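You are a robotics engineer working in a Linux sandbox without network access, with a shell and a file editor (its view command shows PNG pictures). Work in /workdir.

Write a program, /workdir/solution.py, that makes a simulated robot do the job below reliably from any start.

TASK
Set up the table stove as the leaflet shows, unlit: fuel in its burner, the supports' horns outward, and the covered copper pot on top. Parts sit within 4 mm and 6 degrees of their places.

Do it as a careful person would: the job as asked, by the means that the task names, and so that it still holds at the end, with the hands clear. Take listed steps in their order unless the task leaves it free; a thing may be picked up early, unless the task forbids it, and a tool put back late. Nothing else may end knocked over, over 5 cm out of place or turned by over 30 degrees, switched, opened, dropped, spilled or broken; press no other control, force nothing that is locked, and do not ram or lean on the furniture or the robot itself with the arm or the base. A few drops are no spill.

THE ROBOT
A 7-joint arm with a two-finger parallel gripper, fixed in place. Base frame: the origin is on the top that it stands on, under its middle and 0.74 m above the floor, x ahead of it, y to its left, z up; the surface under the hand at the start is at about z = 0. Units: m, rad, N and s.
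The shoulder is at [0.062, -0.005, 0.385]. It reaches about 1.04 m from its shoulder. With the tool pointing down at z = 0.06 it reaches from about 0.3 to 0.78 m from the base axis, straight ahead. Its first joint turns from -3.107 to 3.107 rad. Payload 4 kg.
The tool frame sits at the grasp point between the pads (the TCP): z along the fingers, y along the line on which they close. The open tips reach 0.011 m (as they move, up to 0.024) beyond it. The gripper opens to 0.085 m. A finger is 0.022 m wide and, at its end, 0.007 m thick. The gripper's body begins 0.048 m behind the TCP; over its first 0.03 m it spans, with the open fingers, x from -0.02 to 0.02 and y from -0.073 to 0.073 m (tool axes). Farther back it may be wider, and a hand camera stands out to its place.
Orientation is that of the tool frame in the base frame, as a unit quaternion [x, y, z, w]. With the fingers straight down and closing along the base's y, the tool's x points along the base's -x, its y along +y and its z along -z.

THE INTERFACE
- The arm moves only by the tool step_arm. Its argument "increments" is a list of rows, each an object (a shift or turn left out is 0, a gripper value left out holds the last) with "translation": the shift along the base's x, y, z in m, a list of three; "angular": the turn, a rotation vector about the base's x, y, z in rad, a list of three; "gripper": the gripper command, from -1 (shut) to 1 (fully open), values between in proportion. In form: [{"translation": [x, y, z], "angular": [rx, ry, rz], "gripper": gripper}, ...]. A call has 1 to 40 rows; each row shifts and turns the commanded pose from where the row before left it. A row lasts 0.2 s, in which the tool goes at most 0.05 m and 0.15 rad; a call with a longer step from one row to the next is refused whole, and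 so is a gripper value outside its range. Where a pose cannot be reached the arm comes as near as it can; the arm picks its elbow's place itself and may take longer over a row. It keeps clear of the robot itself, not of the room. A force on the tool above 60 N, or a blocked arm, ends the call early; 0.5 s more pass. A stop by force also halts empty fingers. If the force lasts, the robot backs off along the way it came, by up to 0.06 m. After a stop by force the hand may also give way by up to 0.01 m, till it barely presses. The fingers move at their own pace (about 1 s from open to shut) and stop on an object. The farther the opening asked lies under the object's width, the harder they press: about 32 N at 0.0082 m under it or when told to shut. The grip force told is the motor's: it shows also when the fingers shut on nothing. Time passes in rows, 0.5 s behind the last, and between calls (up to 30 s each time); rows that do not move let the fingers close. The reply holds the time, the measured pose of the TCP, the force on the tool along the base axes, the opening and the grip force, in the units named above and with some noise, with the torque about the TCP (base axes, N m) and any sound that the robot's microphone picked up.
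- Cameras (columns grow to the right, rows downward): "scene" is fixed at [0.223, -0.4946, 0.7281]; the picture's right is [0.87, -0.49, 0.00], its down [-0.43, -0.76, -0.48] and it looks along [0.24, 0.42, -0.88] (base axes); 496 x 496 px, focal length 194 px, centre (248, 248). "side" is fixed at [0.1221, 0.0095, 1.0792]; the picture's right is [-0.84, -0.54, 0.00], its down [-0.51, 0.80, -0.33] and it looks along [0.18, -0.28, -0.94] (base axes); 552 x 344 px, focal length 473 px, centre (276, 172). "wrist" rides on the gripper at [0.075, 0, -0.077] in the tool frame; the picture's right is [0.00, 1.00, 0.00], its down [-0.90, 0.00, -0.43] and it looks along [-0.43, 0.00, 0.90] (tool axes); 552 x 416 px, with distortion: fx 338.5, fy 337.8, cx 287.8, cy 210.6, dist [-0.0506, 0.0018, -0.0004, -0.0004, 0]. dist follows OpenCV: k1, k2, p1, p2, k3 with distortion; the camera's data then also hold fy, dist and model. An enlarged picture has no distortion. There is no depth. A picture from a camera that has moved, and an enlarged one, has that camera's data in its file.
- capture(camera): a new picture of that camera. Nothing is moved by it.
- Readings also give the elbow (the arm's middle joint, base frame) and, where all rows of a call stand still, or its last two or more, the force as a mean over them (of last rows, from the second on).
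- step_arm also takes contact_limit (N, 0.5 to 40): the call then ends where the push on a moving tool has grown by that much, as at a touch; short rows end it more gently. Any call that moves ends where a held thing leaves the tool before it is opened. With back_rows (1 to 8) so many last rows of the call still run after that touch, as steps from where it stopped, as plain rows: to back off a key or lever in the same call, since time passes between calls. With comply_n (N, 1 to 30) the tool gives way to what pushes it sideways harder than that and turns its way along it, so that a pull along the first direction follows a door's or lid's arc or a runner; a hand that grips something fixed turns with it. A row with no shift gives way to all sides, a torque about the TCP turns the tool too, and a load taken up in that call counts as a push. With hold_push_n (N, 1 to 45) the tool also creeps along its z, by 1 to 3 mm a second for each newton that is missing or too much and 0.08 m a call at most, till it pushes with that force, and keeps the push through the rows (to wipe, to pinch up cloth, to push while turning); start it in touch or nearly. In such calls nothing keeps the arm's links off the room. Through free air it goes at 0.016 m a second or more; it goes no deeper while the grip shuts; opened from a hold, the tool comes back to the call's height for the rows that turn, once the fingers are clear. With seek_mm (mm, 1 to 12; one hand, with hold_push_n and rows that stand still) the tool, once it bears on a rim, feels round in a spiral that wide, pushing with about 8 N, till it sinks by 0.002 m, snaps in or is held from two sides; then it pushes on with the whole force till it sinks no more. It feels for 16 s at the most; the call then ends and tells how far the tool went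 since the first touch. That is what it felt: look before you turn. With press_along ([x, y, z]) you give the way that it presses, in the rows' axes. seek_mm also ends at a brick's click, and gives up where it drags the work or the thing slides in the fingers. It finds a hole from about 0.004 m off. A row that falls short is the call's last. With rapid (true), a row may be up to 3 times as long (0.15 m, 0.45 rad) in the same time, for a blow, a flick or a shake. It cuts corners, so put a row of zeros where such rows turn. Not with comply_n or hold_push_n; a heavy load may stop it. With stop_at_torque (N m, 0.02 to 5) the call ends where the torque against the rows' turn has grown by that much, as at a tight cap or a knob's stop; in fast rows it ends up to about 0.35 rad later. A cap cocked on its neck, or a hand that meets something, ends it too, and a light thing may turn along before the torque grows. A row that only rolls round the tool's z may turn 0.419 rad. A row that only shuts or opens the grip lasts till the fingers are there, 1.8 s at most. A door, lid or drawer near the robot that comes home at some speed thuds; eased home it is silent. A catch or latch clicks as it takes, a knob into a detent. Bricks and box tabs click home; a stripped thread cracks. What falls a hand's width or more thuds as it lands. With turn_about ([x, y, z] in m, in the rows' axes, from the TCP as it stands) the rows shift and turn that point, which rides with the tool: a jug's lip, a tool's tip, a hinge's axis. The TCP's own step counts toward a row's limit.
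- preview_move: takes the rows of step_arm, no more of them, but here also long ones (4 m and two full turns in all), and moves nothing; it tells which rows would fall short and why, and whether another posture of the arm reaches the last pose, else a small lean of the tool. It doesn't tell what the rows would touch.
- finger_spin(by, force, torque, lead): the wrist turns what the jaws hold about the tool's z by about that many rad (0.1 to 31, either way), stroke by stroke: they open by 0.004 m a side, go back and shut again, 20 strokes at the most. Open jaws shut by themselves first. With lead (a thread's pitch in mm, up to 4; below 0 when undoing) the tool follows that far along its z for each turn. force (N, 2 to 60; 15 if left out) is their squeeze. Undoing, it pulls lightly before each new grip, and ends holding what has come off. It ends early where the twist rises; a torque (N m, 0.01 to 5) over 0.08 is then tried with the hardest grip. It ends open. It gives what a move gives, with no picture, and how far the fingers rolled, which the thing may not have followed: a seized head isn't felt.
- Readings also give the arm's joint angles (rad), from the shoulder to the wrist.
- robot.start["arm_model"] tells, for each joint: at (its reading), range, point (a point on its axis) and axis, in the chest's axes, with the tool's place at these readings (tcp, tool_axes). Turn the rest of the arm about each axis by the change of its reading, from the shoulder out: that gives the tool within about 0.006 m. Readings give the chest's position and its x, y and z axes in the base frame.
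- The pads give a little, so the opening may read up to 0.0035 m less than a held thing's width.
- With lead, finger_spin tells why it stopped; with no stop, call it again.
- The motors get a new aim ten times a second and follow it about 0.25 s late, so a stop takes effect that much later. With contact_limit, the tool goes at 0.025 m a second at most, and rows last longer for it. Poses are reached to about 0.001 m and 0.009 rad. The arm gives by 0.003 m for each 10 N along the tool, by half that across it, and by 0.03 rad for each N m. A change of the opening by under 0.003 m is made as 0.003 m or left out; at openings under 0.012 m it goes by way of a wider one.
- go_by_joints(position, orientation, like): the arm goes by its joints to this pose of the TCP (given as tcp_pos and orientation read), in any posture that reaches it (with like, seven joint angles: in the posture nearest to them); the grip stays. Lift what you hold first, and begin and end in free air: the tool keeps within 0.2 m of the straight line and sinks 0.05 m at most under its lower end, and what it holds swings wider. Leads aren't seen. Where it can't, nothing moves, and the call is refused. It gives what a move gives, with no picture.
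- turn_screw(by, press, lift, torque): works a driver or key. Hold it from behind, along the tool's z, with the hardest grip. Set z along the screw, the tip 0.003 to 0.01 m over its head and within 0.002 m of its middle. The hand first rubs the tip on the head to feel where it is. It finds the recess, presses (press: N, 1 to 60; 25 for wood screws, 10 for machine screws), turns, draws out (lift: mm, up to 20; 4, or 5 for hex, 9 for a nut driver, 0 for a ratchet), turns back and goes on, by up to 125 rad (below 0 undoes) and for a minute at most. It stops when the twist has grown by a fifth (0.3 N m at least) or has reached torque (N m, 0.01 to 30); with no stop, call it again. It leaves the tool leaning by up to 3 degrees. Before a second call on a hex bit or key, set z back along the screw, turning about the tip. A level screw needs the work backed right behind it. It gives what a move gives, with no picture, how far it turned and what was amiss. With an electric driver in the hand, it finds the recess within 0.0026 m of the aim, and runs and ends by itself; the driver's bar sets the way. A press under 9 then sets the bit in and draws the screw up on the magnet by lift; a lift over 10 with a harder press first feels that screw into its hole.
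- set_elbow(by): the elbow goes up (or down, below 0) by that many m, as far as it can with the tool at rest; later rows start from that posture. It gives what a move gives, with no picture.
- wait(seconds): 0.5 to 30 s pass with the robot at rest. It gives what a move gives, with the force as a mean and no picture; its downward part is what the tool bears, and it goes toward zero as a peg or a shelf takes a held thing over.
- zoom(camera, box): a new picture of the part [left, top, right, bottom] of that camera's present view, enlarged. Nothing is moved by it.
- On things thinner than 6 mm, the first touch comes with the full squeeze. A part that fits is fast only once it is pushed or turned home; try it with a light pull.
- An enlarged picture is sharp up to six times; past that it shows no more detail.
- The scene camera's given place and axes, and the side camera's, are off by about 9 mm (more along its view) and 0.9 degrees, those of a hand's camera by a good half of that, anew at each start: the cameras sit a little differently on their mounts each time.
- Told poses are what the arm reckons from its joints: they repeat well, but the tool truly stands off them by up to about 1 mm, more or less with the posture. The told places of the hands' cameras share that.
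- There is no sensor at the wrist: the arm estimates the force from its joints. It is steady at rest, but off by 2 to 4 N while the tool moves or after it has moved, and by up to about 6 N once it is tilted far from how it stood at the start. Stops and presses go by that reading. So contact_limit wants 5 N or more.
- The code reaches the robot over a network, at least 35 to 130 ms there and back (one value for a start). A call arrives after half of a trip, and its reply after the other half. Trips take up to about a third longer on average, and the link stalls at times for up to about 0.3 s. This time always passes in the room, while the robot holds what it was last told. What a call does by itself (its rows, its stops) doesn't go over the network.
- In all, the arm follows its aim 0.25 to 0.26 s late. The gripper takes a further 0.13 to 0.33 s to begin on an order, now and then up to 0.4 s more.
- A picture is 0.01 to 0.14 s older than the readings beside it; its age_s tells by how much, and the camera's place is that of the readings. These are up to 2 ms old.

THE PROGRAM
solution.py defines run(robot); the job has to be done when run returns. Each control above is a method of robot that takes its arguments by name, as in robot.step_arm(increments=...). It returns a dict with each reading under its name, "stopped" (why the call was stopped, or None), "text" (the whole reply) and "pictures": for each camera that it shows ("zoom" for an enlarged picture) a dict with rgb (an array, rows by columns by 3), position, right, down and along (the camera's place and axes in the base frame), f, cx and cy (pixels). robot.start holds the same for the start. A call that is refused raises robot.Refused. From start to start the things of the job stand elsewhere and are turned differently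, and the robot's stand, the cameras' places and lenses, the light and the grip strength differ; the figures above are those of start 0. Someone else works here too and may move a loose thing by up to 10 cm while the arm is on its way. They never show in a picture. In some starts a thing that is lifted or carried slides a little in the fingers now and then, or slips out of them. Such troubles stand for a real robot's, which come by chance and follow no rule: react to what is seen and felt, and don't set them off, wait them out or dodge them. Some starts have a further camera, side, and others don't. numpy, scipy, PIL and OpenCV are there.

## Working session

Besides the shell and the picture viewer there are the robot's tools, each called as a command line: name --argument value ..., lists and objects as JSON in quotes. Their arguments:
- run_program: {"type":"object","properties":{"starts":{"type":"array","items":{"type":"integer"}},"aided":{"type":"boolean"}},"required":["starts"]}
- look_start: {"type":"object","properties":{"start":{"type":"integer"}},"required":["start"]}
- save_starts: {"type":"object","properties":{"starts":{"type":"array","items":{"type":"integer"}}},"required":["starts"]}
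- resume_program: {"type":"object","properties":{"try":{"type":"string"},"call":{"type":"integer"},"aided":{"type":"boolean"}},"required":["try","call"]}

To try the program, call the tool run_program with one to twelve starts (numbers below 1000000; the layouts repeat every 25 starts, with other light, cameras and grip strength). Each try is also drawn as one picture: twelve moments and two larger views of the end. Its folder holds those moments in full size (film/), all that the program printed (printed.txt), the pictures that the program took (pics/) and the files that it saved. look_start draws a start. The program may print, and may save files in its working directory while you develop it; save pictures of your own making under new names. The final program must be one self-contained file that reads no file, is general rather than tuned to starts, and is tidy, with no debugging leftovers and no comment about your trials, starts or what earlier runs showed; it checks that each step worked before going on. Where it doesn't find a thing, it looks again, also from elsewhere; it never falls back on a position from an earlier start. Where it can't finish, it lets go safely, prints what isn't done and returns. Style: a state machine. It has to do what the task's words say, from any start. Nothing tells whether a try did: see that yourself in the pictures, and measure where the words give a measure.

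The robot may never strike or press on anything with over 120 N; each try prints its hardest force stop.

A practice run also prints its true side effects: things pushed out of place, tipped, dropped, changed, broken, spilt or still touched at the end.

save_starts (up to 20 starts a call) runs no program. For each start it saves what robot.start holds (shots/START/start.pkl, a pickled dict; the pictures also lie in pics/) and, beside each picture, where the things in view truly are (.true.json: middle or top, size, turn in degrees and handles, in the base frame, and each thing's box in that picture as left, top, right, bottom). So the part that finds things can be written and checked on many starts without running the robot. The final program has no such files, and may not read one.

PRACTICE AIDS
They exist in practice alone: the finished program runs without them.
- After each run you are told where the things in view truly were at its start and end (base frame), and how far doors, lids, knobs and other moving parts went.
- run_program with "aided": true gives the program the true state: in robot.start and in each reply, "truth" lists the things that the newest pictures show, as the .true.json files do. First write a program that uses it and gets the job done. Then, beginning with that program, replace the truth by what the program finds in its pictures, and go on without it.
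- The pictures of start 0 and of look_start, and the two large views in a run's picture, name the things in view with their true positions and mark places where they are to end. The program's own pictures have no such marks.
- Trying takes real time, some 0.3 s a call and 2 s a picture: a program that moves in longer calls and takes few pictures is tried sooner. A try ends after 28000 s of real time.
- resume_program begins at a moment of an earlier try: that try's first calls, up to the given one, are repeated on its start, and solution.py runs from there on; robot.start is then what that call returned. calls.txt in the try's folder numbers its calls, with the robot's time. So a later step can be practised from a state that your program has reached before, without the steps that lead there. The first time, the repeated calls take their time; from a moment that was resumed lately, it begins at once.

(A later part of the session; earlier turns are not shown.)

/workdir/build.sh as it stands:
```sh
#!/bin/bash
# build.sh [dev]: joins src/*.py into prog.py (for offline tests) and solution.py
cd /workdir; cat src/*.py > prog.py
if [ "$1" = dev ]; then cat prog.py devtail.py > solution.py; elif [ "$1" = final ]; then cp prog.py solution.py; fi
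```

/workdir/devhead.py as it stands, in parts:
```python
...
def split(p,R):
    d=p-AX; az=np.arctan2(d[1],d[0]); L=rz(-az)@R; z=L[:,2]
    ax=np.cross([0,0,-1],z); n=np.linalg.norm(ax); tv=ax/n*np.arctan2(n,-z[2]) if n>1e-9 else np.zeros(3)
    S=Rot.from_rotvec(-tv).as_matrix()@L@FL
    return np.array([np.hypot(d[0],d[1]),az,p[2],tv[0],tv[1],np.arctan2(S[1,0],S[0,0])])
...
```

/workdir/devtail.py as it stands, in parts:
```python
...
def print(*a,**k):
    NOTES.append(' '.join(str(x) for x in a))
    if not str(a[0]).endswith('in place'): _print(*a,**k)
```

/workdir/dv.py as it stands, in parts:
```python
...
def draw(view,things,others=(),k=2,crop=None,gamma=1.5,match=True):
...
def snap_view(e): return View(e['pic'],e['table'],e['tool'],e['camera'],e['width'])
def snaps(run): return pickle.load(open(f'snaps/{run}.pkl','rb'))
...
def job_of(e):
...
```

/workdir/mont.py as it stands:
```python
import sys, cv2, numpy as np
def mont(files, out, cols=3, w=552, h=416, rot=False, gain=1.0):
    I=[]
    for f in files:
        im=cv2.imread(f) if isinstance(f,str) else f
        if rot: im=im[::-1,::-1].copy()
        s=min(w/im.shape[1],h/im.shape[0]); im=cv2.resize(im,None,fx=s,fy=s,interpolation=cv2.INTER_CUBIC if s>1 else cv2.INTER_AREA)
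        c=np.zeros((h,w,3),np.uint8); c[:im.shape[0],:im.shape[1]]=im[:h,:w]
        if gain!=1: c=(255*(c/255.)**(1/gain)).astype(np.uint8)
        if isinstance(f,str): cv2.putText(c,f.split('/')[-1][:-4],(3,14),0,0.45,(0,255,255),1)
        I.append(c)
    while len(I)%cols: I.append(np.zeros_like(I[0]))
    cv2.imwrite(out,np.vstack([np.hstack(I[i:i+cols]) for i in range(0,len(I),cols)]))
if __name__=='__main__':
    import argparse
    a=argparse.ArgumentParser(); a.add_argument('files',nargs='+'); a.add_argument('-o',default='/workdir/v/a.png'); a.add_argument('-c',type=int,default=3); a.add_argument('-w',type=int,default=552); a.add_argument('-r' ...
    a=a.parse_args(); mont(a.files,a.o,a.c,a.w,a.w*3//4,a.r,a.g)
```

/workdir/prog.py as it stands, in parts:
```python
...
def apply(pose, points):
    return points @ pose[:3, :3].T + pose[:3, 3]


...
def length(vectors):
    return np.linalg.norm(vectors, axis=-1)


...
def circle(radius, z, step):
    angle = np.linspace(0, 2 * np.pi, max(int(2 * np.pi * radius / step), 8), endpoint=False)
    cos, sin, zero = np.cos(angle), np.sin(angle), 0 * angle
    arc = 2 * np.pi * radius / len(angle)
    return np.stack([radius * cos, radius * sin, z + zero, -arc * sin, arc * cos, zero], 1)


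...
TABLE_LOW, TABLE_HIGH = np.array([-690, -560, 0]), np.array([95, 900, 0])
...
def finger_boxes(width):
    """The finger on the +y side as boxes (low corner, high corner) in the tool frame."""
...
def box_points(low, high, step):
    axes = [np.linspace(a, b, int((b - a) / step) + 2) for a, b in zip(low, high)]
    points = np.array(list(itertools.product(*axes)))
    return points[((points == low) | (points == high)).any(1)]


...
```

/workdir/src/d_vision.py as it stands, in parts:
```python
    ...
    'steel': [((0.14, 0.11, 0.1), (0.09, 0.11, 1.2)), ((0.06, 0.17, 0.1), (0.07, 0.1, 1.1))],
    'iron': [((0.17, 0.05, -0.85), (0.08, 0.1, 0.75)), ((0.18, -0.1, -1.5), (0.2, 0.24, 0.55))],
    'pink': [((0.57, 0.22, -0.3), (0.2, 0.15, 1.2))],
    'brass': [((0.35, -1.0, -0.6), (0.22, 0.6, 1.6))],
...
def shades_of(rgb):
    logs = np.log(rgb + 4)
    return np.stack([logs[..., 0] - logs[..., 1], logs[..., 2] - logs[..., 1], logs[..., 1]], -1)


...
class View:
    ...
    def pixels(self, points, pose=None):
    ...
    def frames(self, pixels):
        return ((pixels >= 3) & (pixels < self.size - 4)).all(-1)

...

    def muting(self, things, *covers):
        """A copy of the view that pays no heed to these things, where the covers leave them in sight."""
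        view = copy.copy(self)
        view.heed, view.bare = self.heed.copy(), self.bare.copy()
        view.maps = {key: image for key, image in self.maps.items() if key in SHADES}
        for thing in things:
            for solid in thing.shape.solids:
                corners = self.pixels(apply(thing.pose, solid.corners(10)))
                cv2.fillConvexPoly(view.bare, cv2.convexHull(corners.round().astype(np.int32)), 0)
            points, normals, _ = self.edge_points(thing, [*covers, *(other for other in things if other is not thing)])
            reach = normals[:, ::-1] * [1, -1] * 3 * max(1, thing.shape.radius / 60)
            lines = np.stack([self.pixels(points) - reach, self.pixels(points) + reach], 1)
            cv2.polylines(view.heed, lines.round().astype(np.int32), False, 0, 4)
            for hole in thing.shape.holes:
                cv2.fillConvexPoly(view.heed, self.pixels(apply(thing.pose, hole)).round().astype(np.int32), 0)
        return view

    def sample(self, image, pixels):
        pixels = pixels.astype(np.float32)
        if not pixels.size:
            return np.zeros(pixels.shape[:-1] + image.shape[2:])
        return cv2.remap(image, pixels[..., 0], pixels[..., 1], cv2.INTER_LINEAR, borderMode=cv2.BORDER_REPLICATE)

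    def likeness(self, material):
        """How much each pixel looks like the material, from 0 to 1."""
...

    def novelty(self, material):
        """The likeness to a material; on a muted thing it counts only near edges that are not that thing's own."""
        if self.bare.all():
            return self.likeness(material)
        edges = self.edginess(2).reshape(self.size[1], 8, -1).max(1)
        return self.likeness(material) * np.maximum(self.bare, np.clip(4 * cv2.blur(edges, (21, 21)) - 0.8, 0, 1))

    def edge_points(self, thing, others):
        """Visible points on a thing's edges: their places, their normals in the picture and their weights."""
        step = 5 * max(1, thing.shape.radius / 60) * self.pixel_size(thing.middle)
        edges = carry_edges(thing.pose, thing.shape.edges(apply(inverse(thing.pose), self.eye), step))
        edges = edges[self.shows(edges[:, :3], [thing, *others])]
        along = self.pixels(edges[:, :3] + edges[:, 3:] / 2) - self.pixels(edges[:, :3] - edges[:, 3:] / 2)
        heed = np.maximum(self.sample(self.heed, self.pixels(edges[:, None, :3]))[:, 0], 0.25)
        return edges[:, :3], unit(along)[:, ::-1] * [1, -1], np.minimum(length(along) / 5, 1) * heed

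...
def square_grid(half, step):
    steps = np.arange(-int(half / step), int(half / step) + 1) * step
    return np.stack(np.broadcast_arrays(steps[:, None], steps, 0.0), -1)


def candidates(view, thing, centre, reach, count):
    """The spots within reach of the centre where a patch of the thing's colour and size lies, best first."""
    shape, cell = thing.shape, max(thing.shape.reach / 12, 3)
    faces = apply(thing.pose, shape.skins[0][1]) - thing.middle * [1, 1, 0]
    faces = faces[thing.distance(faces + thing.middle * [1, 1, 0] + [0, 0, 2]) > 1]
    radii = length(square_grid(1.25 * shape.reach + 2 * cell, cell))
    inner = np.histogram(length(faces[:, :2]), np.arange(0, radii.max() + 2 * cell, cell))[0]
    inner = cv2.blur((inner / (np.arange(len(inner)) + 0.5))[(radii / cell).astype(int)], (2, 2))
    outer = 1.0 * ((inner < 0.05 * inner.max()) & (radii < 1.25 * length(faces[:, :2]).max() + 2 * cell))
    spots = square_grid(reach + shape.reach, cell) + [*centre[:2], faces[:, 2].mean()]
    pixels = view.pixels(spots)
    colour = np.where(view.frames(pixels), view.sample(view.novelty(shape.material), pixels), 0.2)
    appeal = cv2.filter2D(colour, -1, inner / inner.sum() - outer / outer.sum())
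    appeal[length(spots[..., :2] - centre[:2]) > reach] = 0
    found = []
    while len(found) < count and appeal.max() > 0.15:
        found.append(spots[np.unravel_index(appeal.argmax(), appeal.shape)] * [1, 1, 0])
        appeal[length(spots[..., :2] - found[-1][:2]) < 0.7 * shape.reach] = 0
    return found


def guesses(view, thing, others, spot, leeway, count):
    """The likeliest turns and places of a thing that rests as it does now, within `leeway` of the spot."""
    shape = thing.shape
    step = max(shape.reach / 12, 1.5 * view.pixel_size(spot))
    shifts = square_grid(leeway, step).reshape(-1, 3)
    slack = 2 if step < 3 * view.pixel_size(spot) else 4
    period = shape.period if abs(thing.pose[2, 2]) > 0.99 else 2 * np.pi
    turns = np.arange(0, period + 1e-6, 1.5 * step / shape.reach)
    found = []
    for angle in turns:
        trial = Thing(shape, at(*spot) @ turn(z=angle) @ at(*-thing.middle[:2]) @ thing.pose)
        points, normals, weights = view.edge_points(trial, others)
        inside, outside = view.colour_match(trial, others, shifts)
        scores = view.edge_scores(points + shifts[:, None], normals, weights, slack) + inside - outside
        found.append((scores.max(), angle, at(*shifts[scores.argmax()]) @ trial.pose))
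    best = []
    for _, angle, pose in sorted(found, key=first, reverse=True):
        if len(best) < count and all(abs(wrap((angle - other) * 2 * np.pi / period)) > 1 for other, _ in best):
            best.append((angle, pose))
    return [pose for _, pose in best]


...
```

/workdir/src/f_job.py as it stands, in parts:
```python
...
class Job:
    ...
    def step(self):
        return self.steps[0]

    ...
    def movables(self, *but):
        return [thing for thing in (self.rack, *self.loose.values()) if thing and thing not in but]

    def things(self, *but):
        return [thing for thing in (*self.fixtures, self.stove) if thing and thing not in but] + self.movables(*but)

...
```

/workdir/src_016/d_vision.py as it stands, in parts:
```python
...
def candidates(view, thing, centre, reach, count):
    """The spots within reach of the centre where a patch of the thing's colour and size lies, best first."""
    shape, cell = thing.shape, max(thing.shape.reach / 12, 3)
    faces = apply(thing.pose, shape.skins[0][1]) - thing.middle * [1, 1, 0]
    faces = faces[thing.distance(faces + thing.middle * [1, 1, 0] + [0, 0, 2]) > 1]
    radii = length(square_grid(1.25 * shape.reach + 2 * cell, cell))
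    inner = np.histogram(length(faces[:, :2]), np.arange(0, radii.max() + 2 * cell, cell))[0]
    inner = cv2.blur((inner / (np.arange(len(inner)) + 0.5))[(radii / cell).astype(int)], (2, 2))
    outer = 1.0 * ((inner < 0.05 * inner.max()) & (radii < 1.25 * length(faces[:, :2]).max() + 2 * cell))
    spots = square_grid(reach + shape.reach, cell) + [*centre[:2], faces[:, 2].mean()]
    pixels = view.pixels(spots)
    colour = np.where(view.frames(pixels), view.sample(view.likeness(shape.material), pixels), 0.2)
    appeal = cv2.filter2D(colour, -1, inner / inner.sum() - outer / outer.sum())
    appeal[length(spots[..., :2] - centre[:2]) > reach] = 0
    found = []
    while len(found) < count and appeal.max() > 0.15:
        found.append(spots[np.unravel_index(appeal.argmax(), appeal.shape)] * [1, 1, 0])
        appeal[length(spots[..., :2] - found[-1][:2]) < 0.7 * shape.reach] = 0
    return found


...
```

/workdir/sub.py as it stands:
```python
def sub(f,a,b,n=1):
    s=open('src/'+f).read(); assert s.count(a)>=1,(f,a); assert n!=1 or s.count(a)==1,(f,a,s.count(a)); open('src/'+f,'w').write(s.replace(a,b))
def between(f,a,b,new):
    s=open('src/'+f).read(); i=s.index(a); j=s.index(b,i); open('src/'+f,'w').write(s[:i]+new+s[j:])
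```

View /workdir/v/a.png

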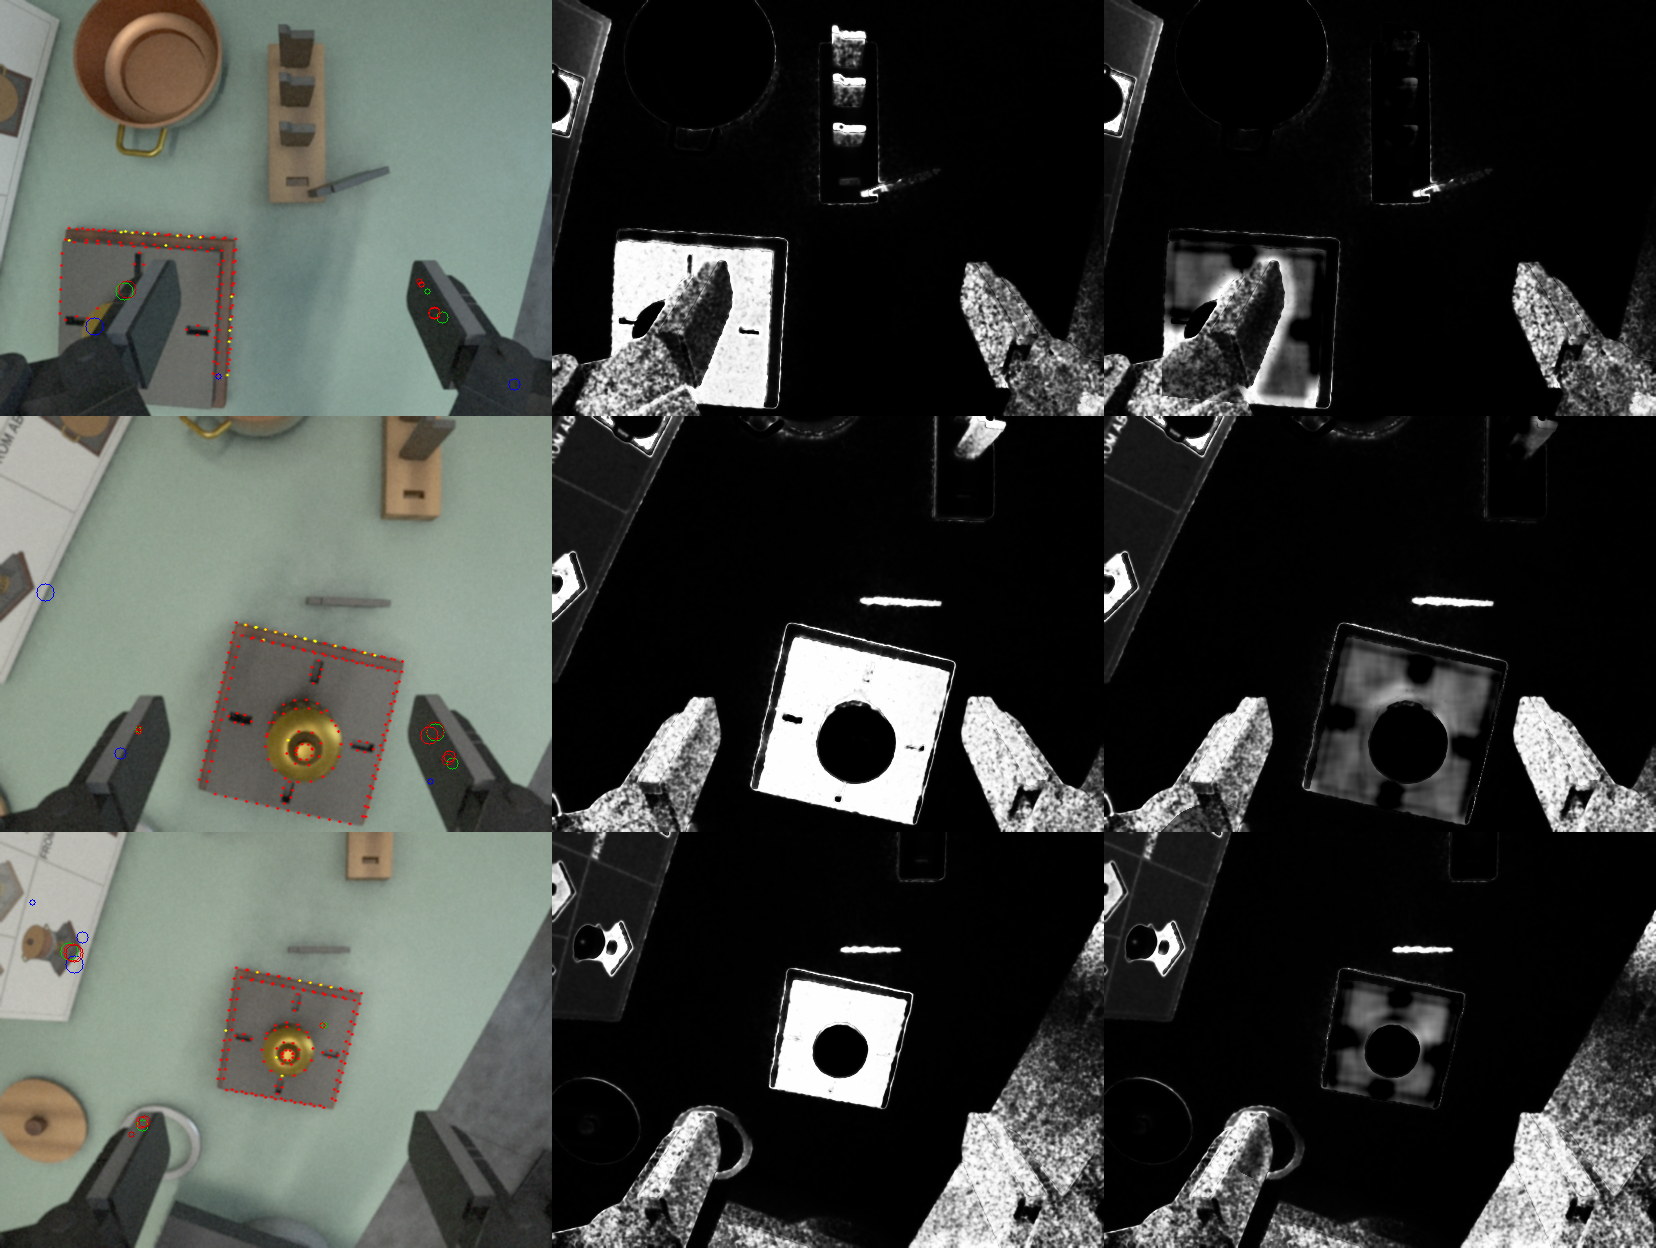

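```bash
cd /workdir && cat > t_nov.py <<'E'
from dv import *
def hull(v,pts):
    m=np.zeros(v.rgb.shape[:2],np.float32); cv2.fillConvexPoly(m,cv2.convexHull(v.pixels(pts).round().astype(np.int32)),1); return m
I=[]
for a in sys.argv[1:]:
    run,ii=a.split(':'); S={e['i']:e for e in snaps(run)}
    for i in eval('np.r_['+ii+']'):
        e=S[i]; j=job_of(e); v=snap_view(e).muting([j.stove,*j.movables()]); sh=j.step.shape
        if run.endswith('202') and i==121:
            s=shades_of(v.rgb)-v.table
            for p in [(350,181),(370,175),(335,186),(310,300),(300,260),(250,120)]: print(p,s[p[1],p[0]])
        L=np.log(v.rgb+12)
        g=np.hypot(*(length(cv2.Sobel(v.rgb,-1,dx,dy,scale=1/8)) for dx,dy in((1,0),(0,1))))
        ed=np.clip(g/v.grain-1.3,0,1)*v.heed
        nov=ed*np.maximum(cv2.dilate(v.likeness(sh.material),np.ones((3,3))),.5*v.bare)
        print(run,i,v.grain)
        I+=[draw(v,[j.stove],j.things(j.stove),k=1),cv2.cvtColor((255*ed).astype(np.uint8),8),cv2.cvtColor((255*nov).astype(np.uint8),8)]
mont(I,'v/a.png',6,368,277)
E
python t_nov.py 016_start202:121,123 016_start212:129 016_start201:154 016_start210:169 016_start206:92 016_start204:128; cat s1.log s2.log; ls -la snaps | grep 016
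```

```text
(350, 181) [ 0.06  0.15 -0.63]
(370, 175) [ 0.05  0.12 -0.6 ]
(335, 186) [ 0.12  0.13 -0.64]
(310, 300) [-0.05  0.06 -0.19]
(300, 260) [-0.06  0.02 -0.17]
(250, 120) [ 0.03 -0.05 -0.13]
016_start202 121 1.7968237400054932
016_start202 123 1.853461742401123
016_start212 129 1.8675906658172607
016_start201 154 1.1
016_start210 169 1.2031885385513306
016_start206 92 1.5050631761550903
-rw-r--r--  1 agent agent 30423315 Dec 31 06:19 016_start201.pkl
-rw-r--r--  1 agent agent 89884171 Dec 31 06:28 016_start202.pkl
-rw-r--r--  1 agent agent 57394352 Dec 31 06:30 016_start204.pkl
-rw-r--r--  1 agent agent 11749282 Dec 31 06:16 016_start205.pkl
-rw-r--r--  1 agent agent 40793446 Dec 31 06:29 016_start206.pkl
-rw-r--r--  1 agent agent 44252239 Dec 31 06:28 016_start210.pkl
-rw-r--r--  1 agent agent 78131354 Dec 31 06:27 016_start212.pklTraceback (most recent call last):
  File "/workdir/t_nov.py", line 8, in <module>
    e=S[i]; j=job_of(e); v=snap_view(e).muting([j.stove,*j.movables()]); sh=j.step.shape
      ~^^^
KeyError: np.int64(128)
```

View /workdir/v/a.png

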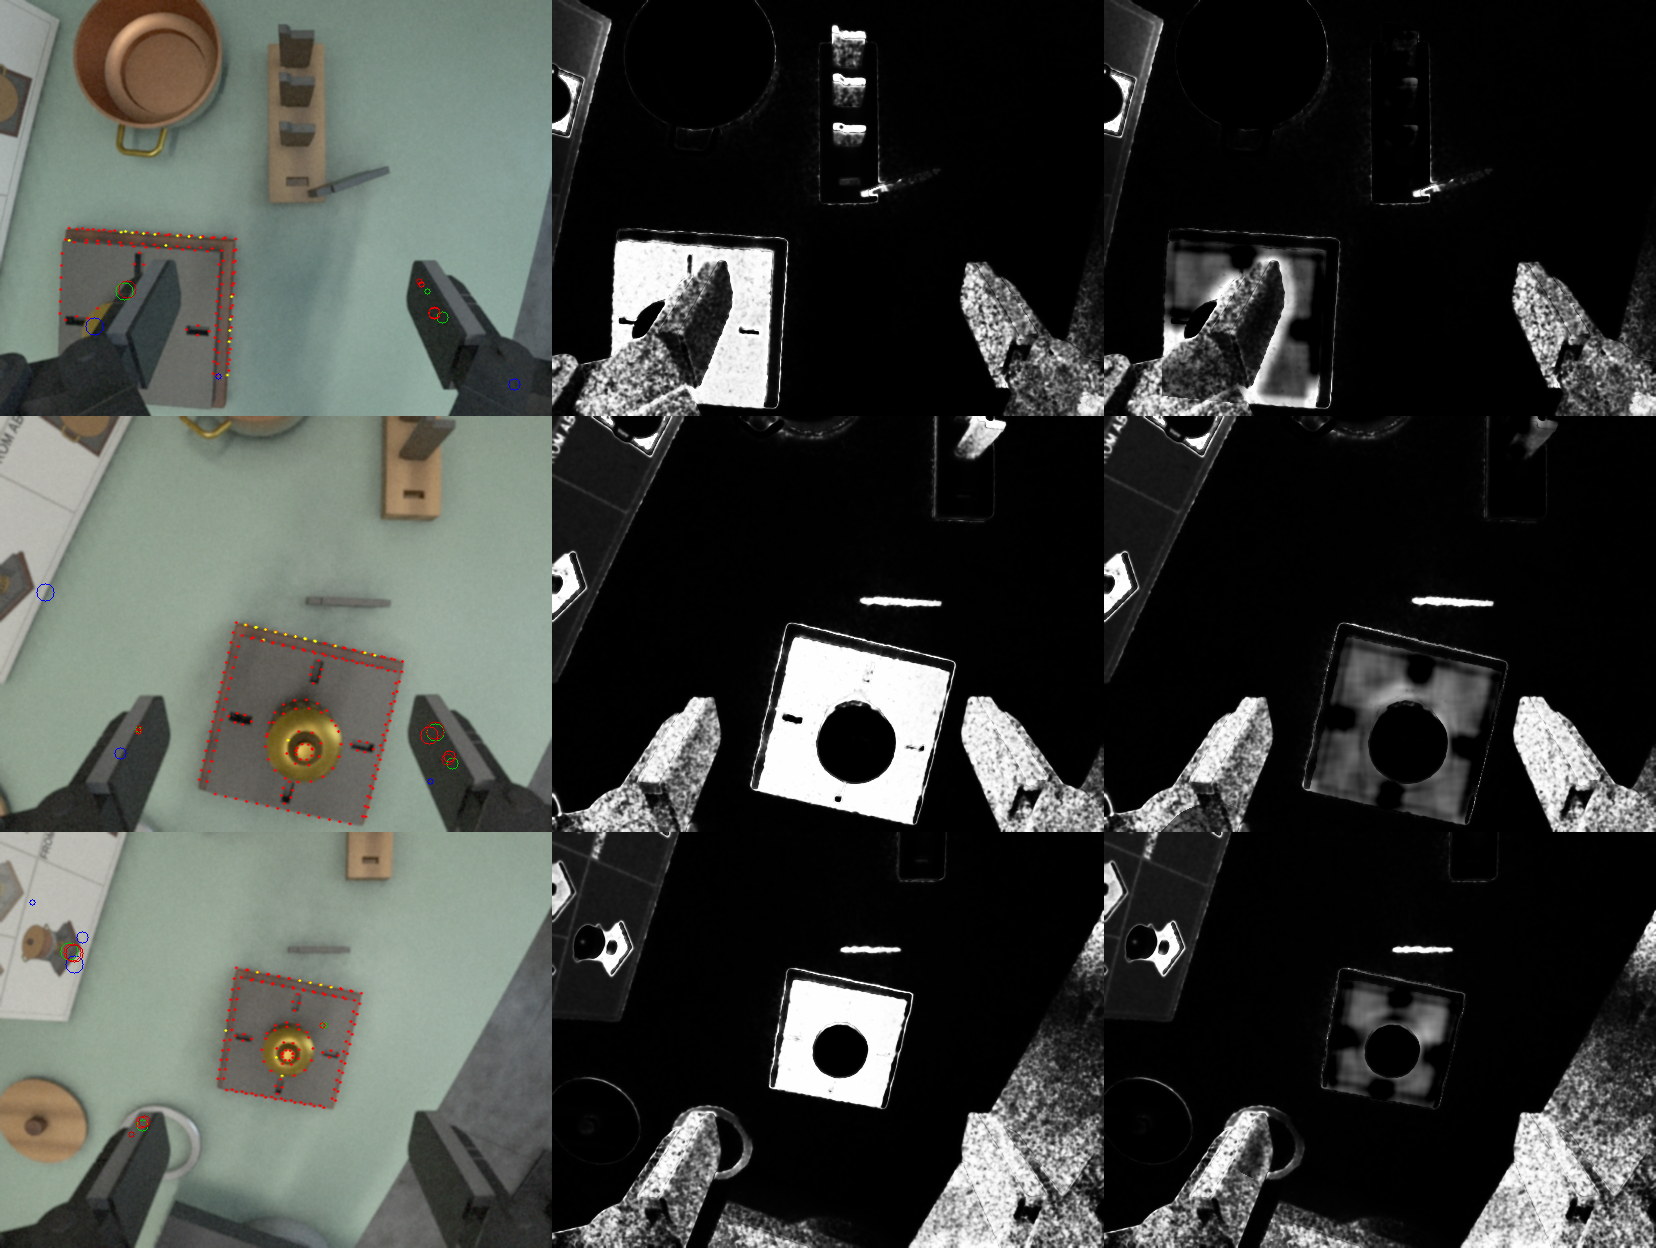

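```bash
cd /workdir && python - <<'E'
from sub import *
sub('d_vision.py',"""    'iron': [((0.17, 0.05, -0.85), (0.08, 0.1, 0.75)), ((0.18, -0.1, -1.5), (0.2, 0.24, 0.55))],
""","""    'iron': [((0.17, 0.05, -0.85), (0.08, 0.1, 0.75)), ((0.18, -0.1, -1.5), (0.2, 0.24, 0.55)),
             ((0.08, 0.12, -0.7), (0.07, 0.08, 0.4))],
""")
sub('d_vision.py','''            for solid in thing.shape.solids:
                corners = self.pixels(apply(thing.pose, solid.corners(10)))
                cv2.fillConvexPoly(view.bare, cv2.convexHull(corners.round().astype(np.int32)), 0)
''','''            for solid in thing.shape.solids:
                view.bare[self.within(apply(thing.pose, solid.corners(10)))] = 0
''')
sub('d_vision.py','''    def muting(self, things, *covers):
''','''    def within(self, points, margin=0):
        """Which pixels lie within the outline of these points."""
        outline, mask = cv2.convexHull(self.pixels(points).round().astype(np.int32)), np.zeros(self.heed.shape, np.uint8)
        cv2.fillConvexPoly(mask, outline, 1)
        return cv2.polylines(mask, [outline], True, 1, 2 * margin + 1) > 0

    def muting(self, things, *covers):
''')
between('d_vision.py','''    def novelty(self, material):''','''    def edge_points(''','''    def novelty(self, material, ground, fixtures):
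        """How much each pixel looks like the rim of a new thing of this material, on the ground or on a muted thing."""
        slope = np.hypot(*(length(cv2.Sobel(self.rgb, -1, dx, dy, scale=1 / 8)) for dx, dy in ((1, 0), (0, 1))))
        colour = np.maximum(cv2.erode(self.likeness(material), np.ones((2, 2))), 0.15 * self.bare)
        fingers = [apply(self.tool, box_points(*box, 50) * [1, side, 1]) for box in finger_boxes(self.width) for side in (1, -1)]
        hidden = [self.within(points, 5) for points in fingers + [fixture.corners for fixture in fixtures]]
        rims = np.clip(slope / self.grain - 1.3, 0, 1) * self.heed * cv2.dilate(colour, np.ones((6, 6)))
        return rims * self.within(ground) * ~np.any(hidden, 0)

''')
sub('d_vision.py',"view.sample(view.novelty(shape.material), pixels), 0.2)","view.sample(view.likeness(shape.material), pixels), 0.2)")
between('d_vision.py','''    appeal[length(spots[..., :2] - centre[:2]) > reach] = 0''','''def guesses(''','''    appeal[length(spots[..., :2] - centre[:2]) > reach] = 0
    return [spot * [1, 1, 0] for spot in peaks(appeal, spots, 0.7 * shape.reach, 0.15, count)]


def suspects(view, novelty, shape, centre, reach):
    """The spots, a little above the table, round which the view shows most that is new, over the size of the shape."""
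    spots = square_grid(reach, 2) + [*centre[:2], 10]
    pixels = view.pixels(spots)
    appeal = cv2.GaussianBlur(view.sample(novelty, pixels) * view.frames(pixels), (0, 0), 0.3 * shape.reach)
    return peaks(appeal, spots, shape.reach, max(0.012, 0.4 * appeal.max()), 3)


''')
sub('d_vision.py','''def candidates(view''','''def peaks(appeal, spots, apart, least, count):
    found = []
    while len(found) < count and appeal.max() > least:
        found.append(spots[np.unravel_index(appeal.argmax(), appeal.shape)])
        appeal = np.where(length(spots - found[-1]) < apart, 0, appeal)
    return found


def candidates(view''')
E
./build.sh; cat > t_nov.py <<'E'
from dv import *
I=[]
for a in sys.argv[1:]:
    run,ii=a.split(':'); S={e['i']:e for e in snaps(run)}
    for i in eval('np.r_['+ii+']'):
        i=min(k for k in S if k>=i and S[k]['state']=='find')
        e=S[i]; j=job_of(e); v=snap_view(e).muting([j.stove,*j.movables()]); sh=j.step.shape
        nov=v.novelty(sh.material,apply(j.leaflet.pose,box_points(TABLE_LOW+[15,15,0],TABLE_HIGH,60)),[j.leaflet,j.fixtures[0]])
        im=draw(v,[j.stove],j.things(j.stove),k=1); P=suspects(v,nov,sh,j.last_seen,400)
        for n,p in enumerate(P): cv2.circle(im,tuple(v.pixels(p).astype(int)),12-4*n,(0,0,255),2)
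        print(run,i,np.round(P).tolist())
        I+=[im,cv2.cvtColor((255*nov).astype(np.uint8),8)]
mont(I,'v/a.png',4,414,312)
E
rm v/a.png; python t_nov.py 016_start202:121,123 016_start212:129 016_start201:154 016_start210:169 016_start206:92 016_start204:128,215; ls -la snaps | grep 016_start208
```

```text
016_start202 121 [[501.0, -355.0, 10.0], [511.0, -309.0, 10.0], [491.0, -401.0, 10.0]]
016_start202 123 [[529.0, -65.0, 10.0], [539.0, -111.0, 10.0], [499.0, -29.0, 10.0]]
016_start212 129 [[548.0, 172.0, 10.0], [442.0, 174.0, 10.0], [458.0, 130.0, 10.0]]
016_start201 154 [[12.0, -246.0, 10.0], [48.0, -276.0, 10.0], [86.0, -304.0, 10.0]]
016_start210 169 [[246.0, -597.0, 10.0], [344.0, -457.0, 10.0], [210.0, -627.0, 10.0]]
016_start206 92 [[195.0, 71.0, 10.0], [153.0, 83.0, 10.0], [165.0, 39.0, 10.0]]
016_start204 129 [[541.0, 234.0, 10.0], [577.0, 264.0, 10.0], [409.0, 332.0, 10.0]]
016_start204 218 [[609.0, 261.0, 10.0], [609.0, 213.0, 10.0], [599.0, 307.0, 10.0]]
```

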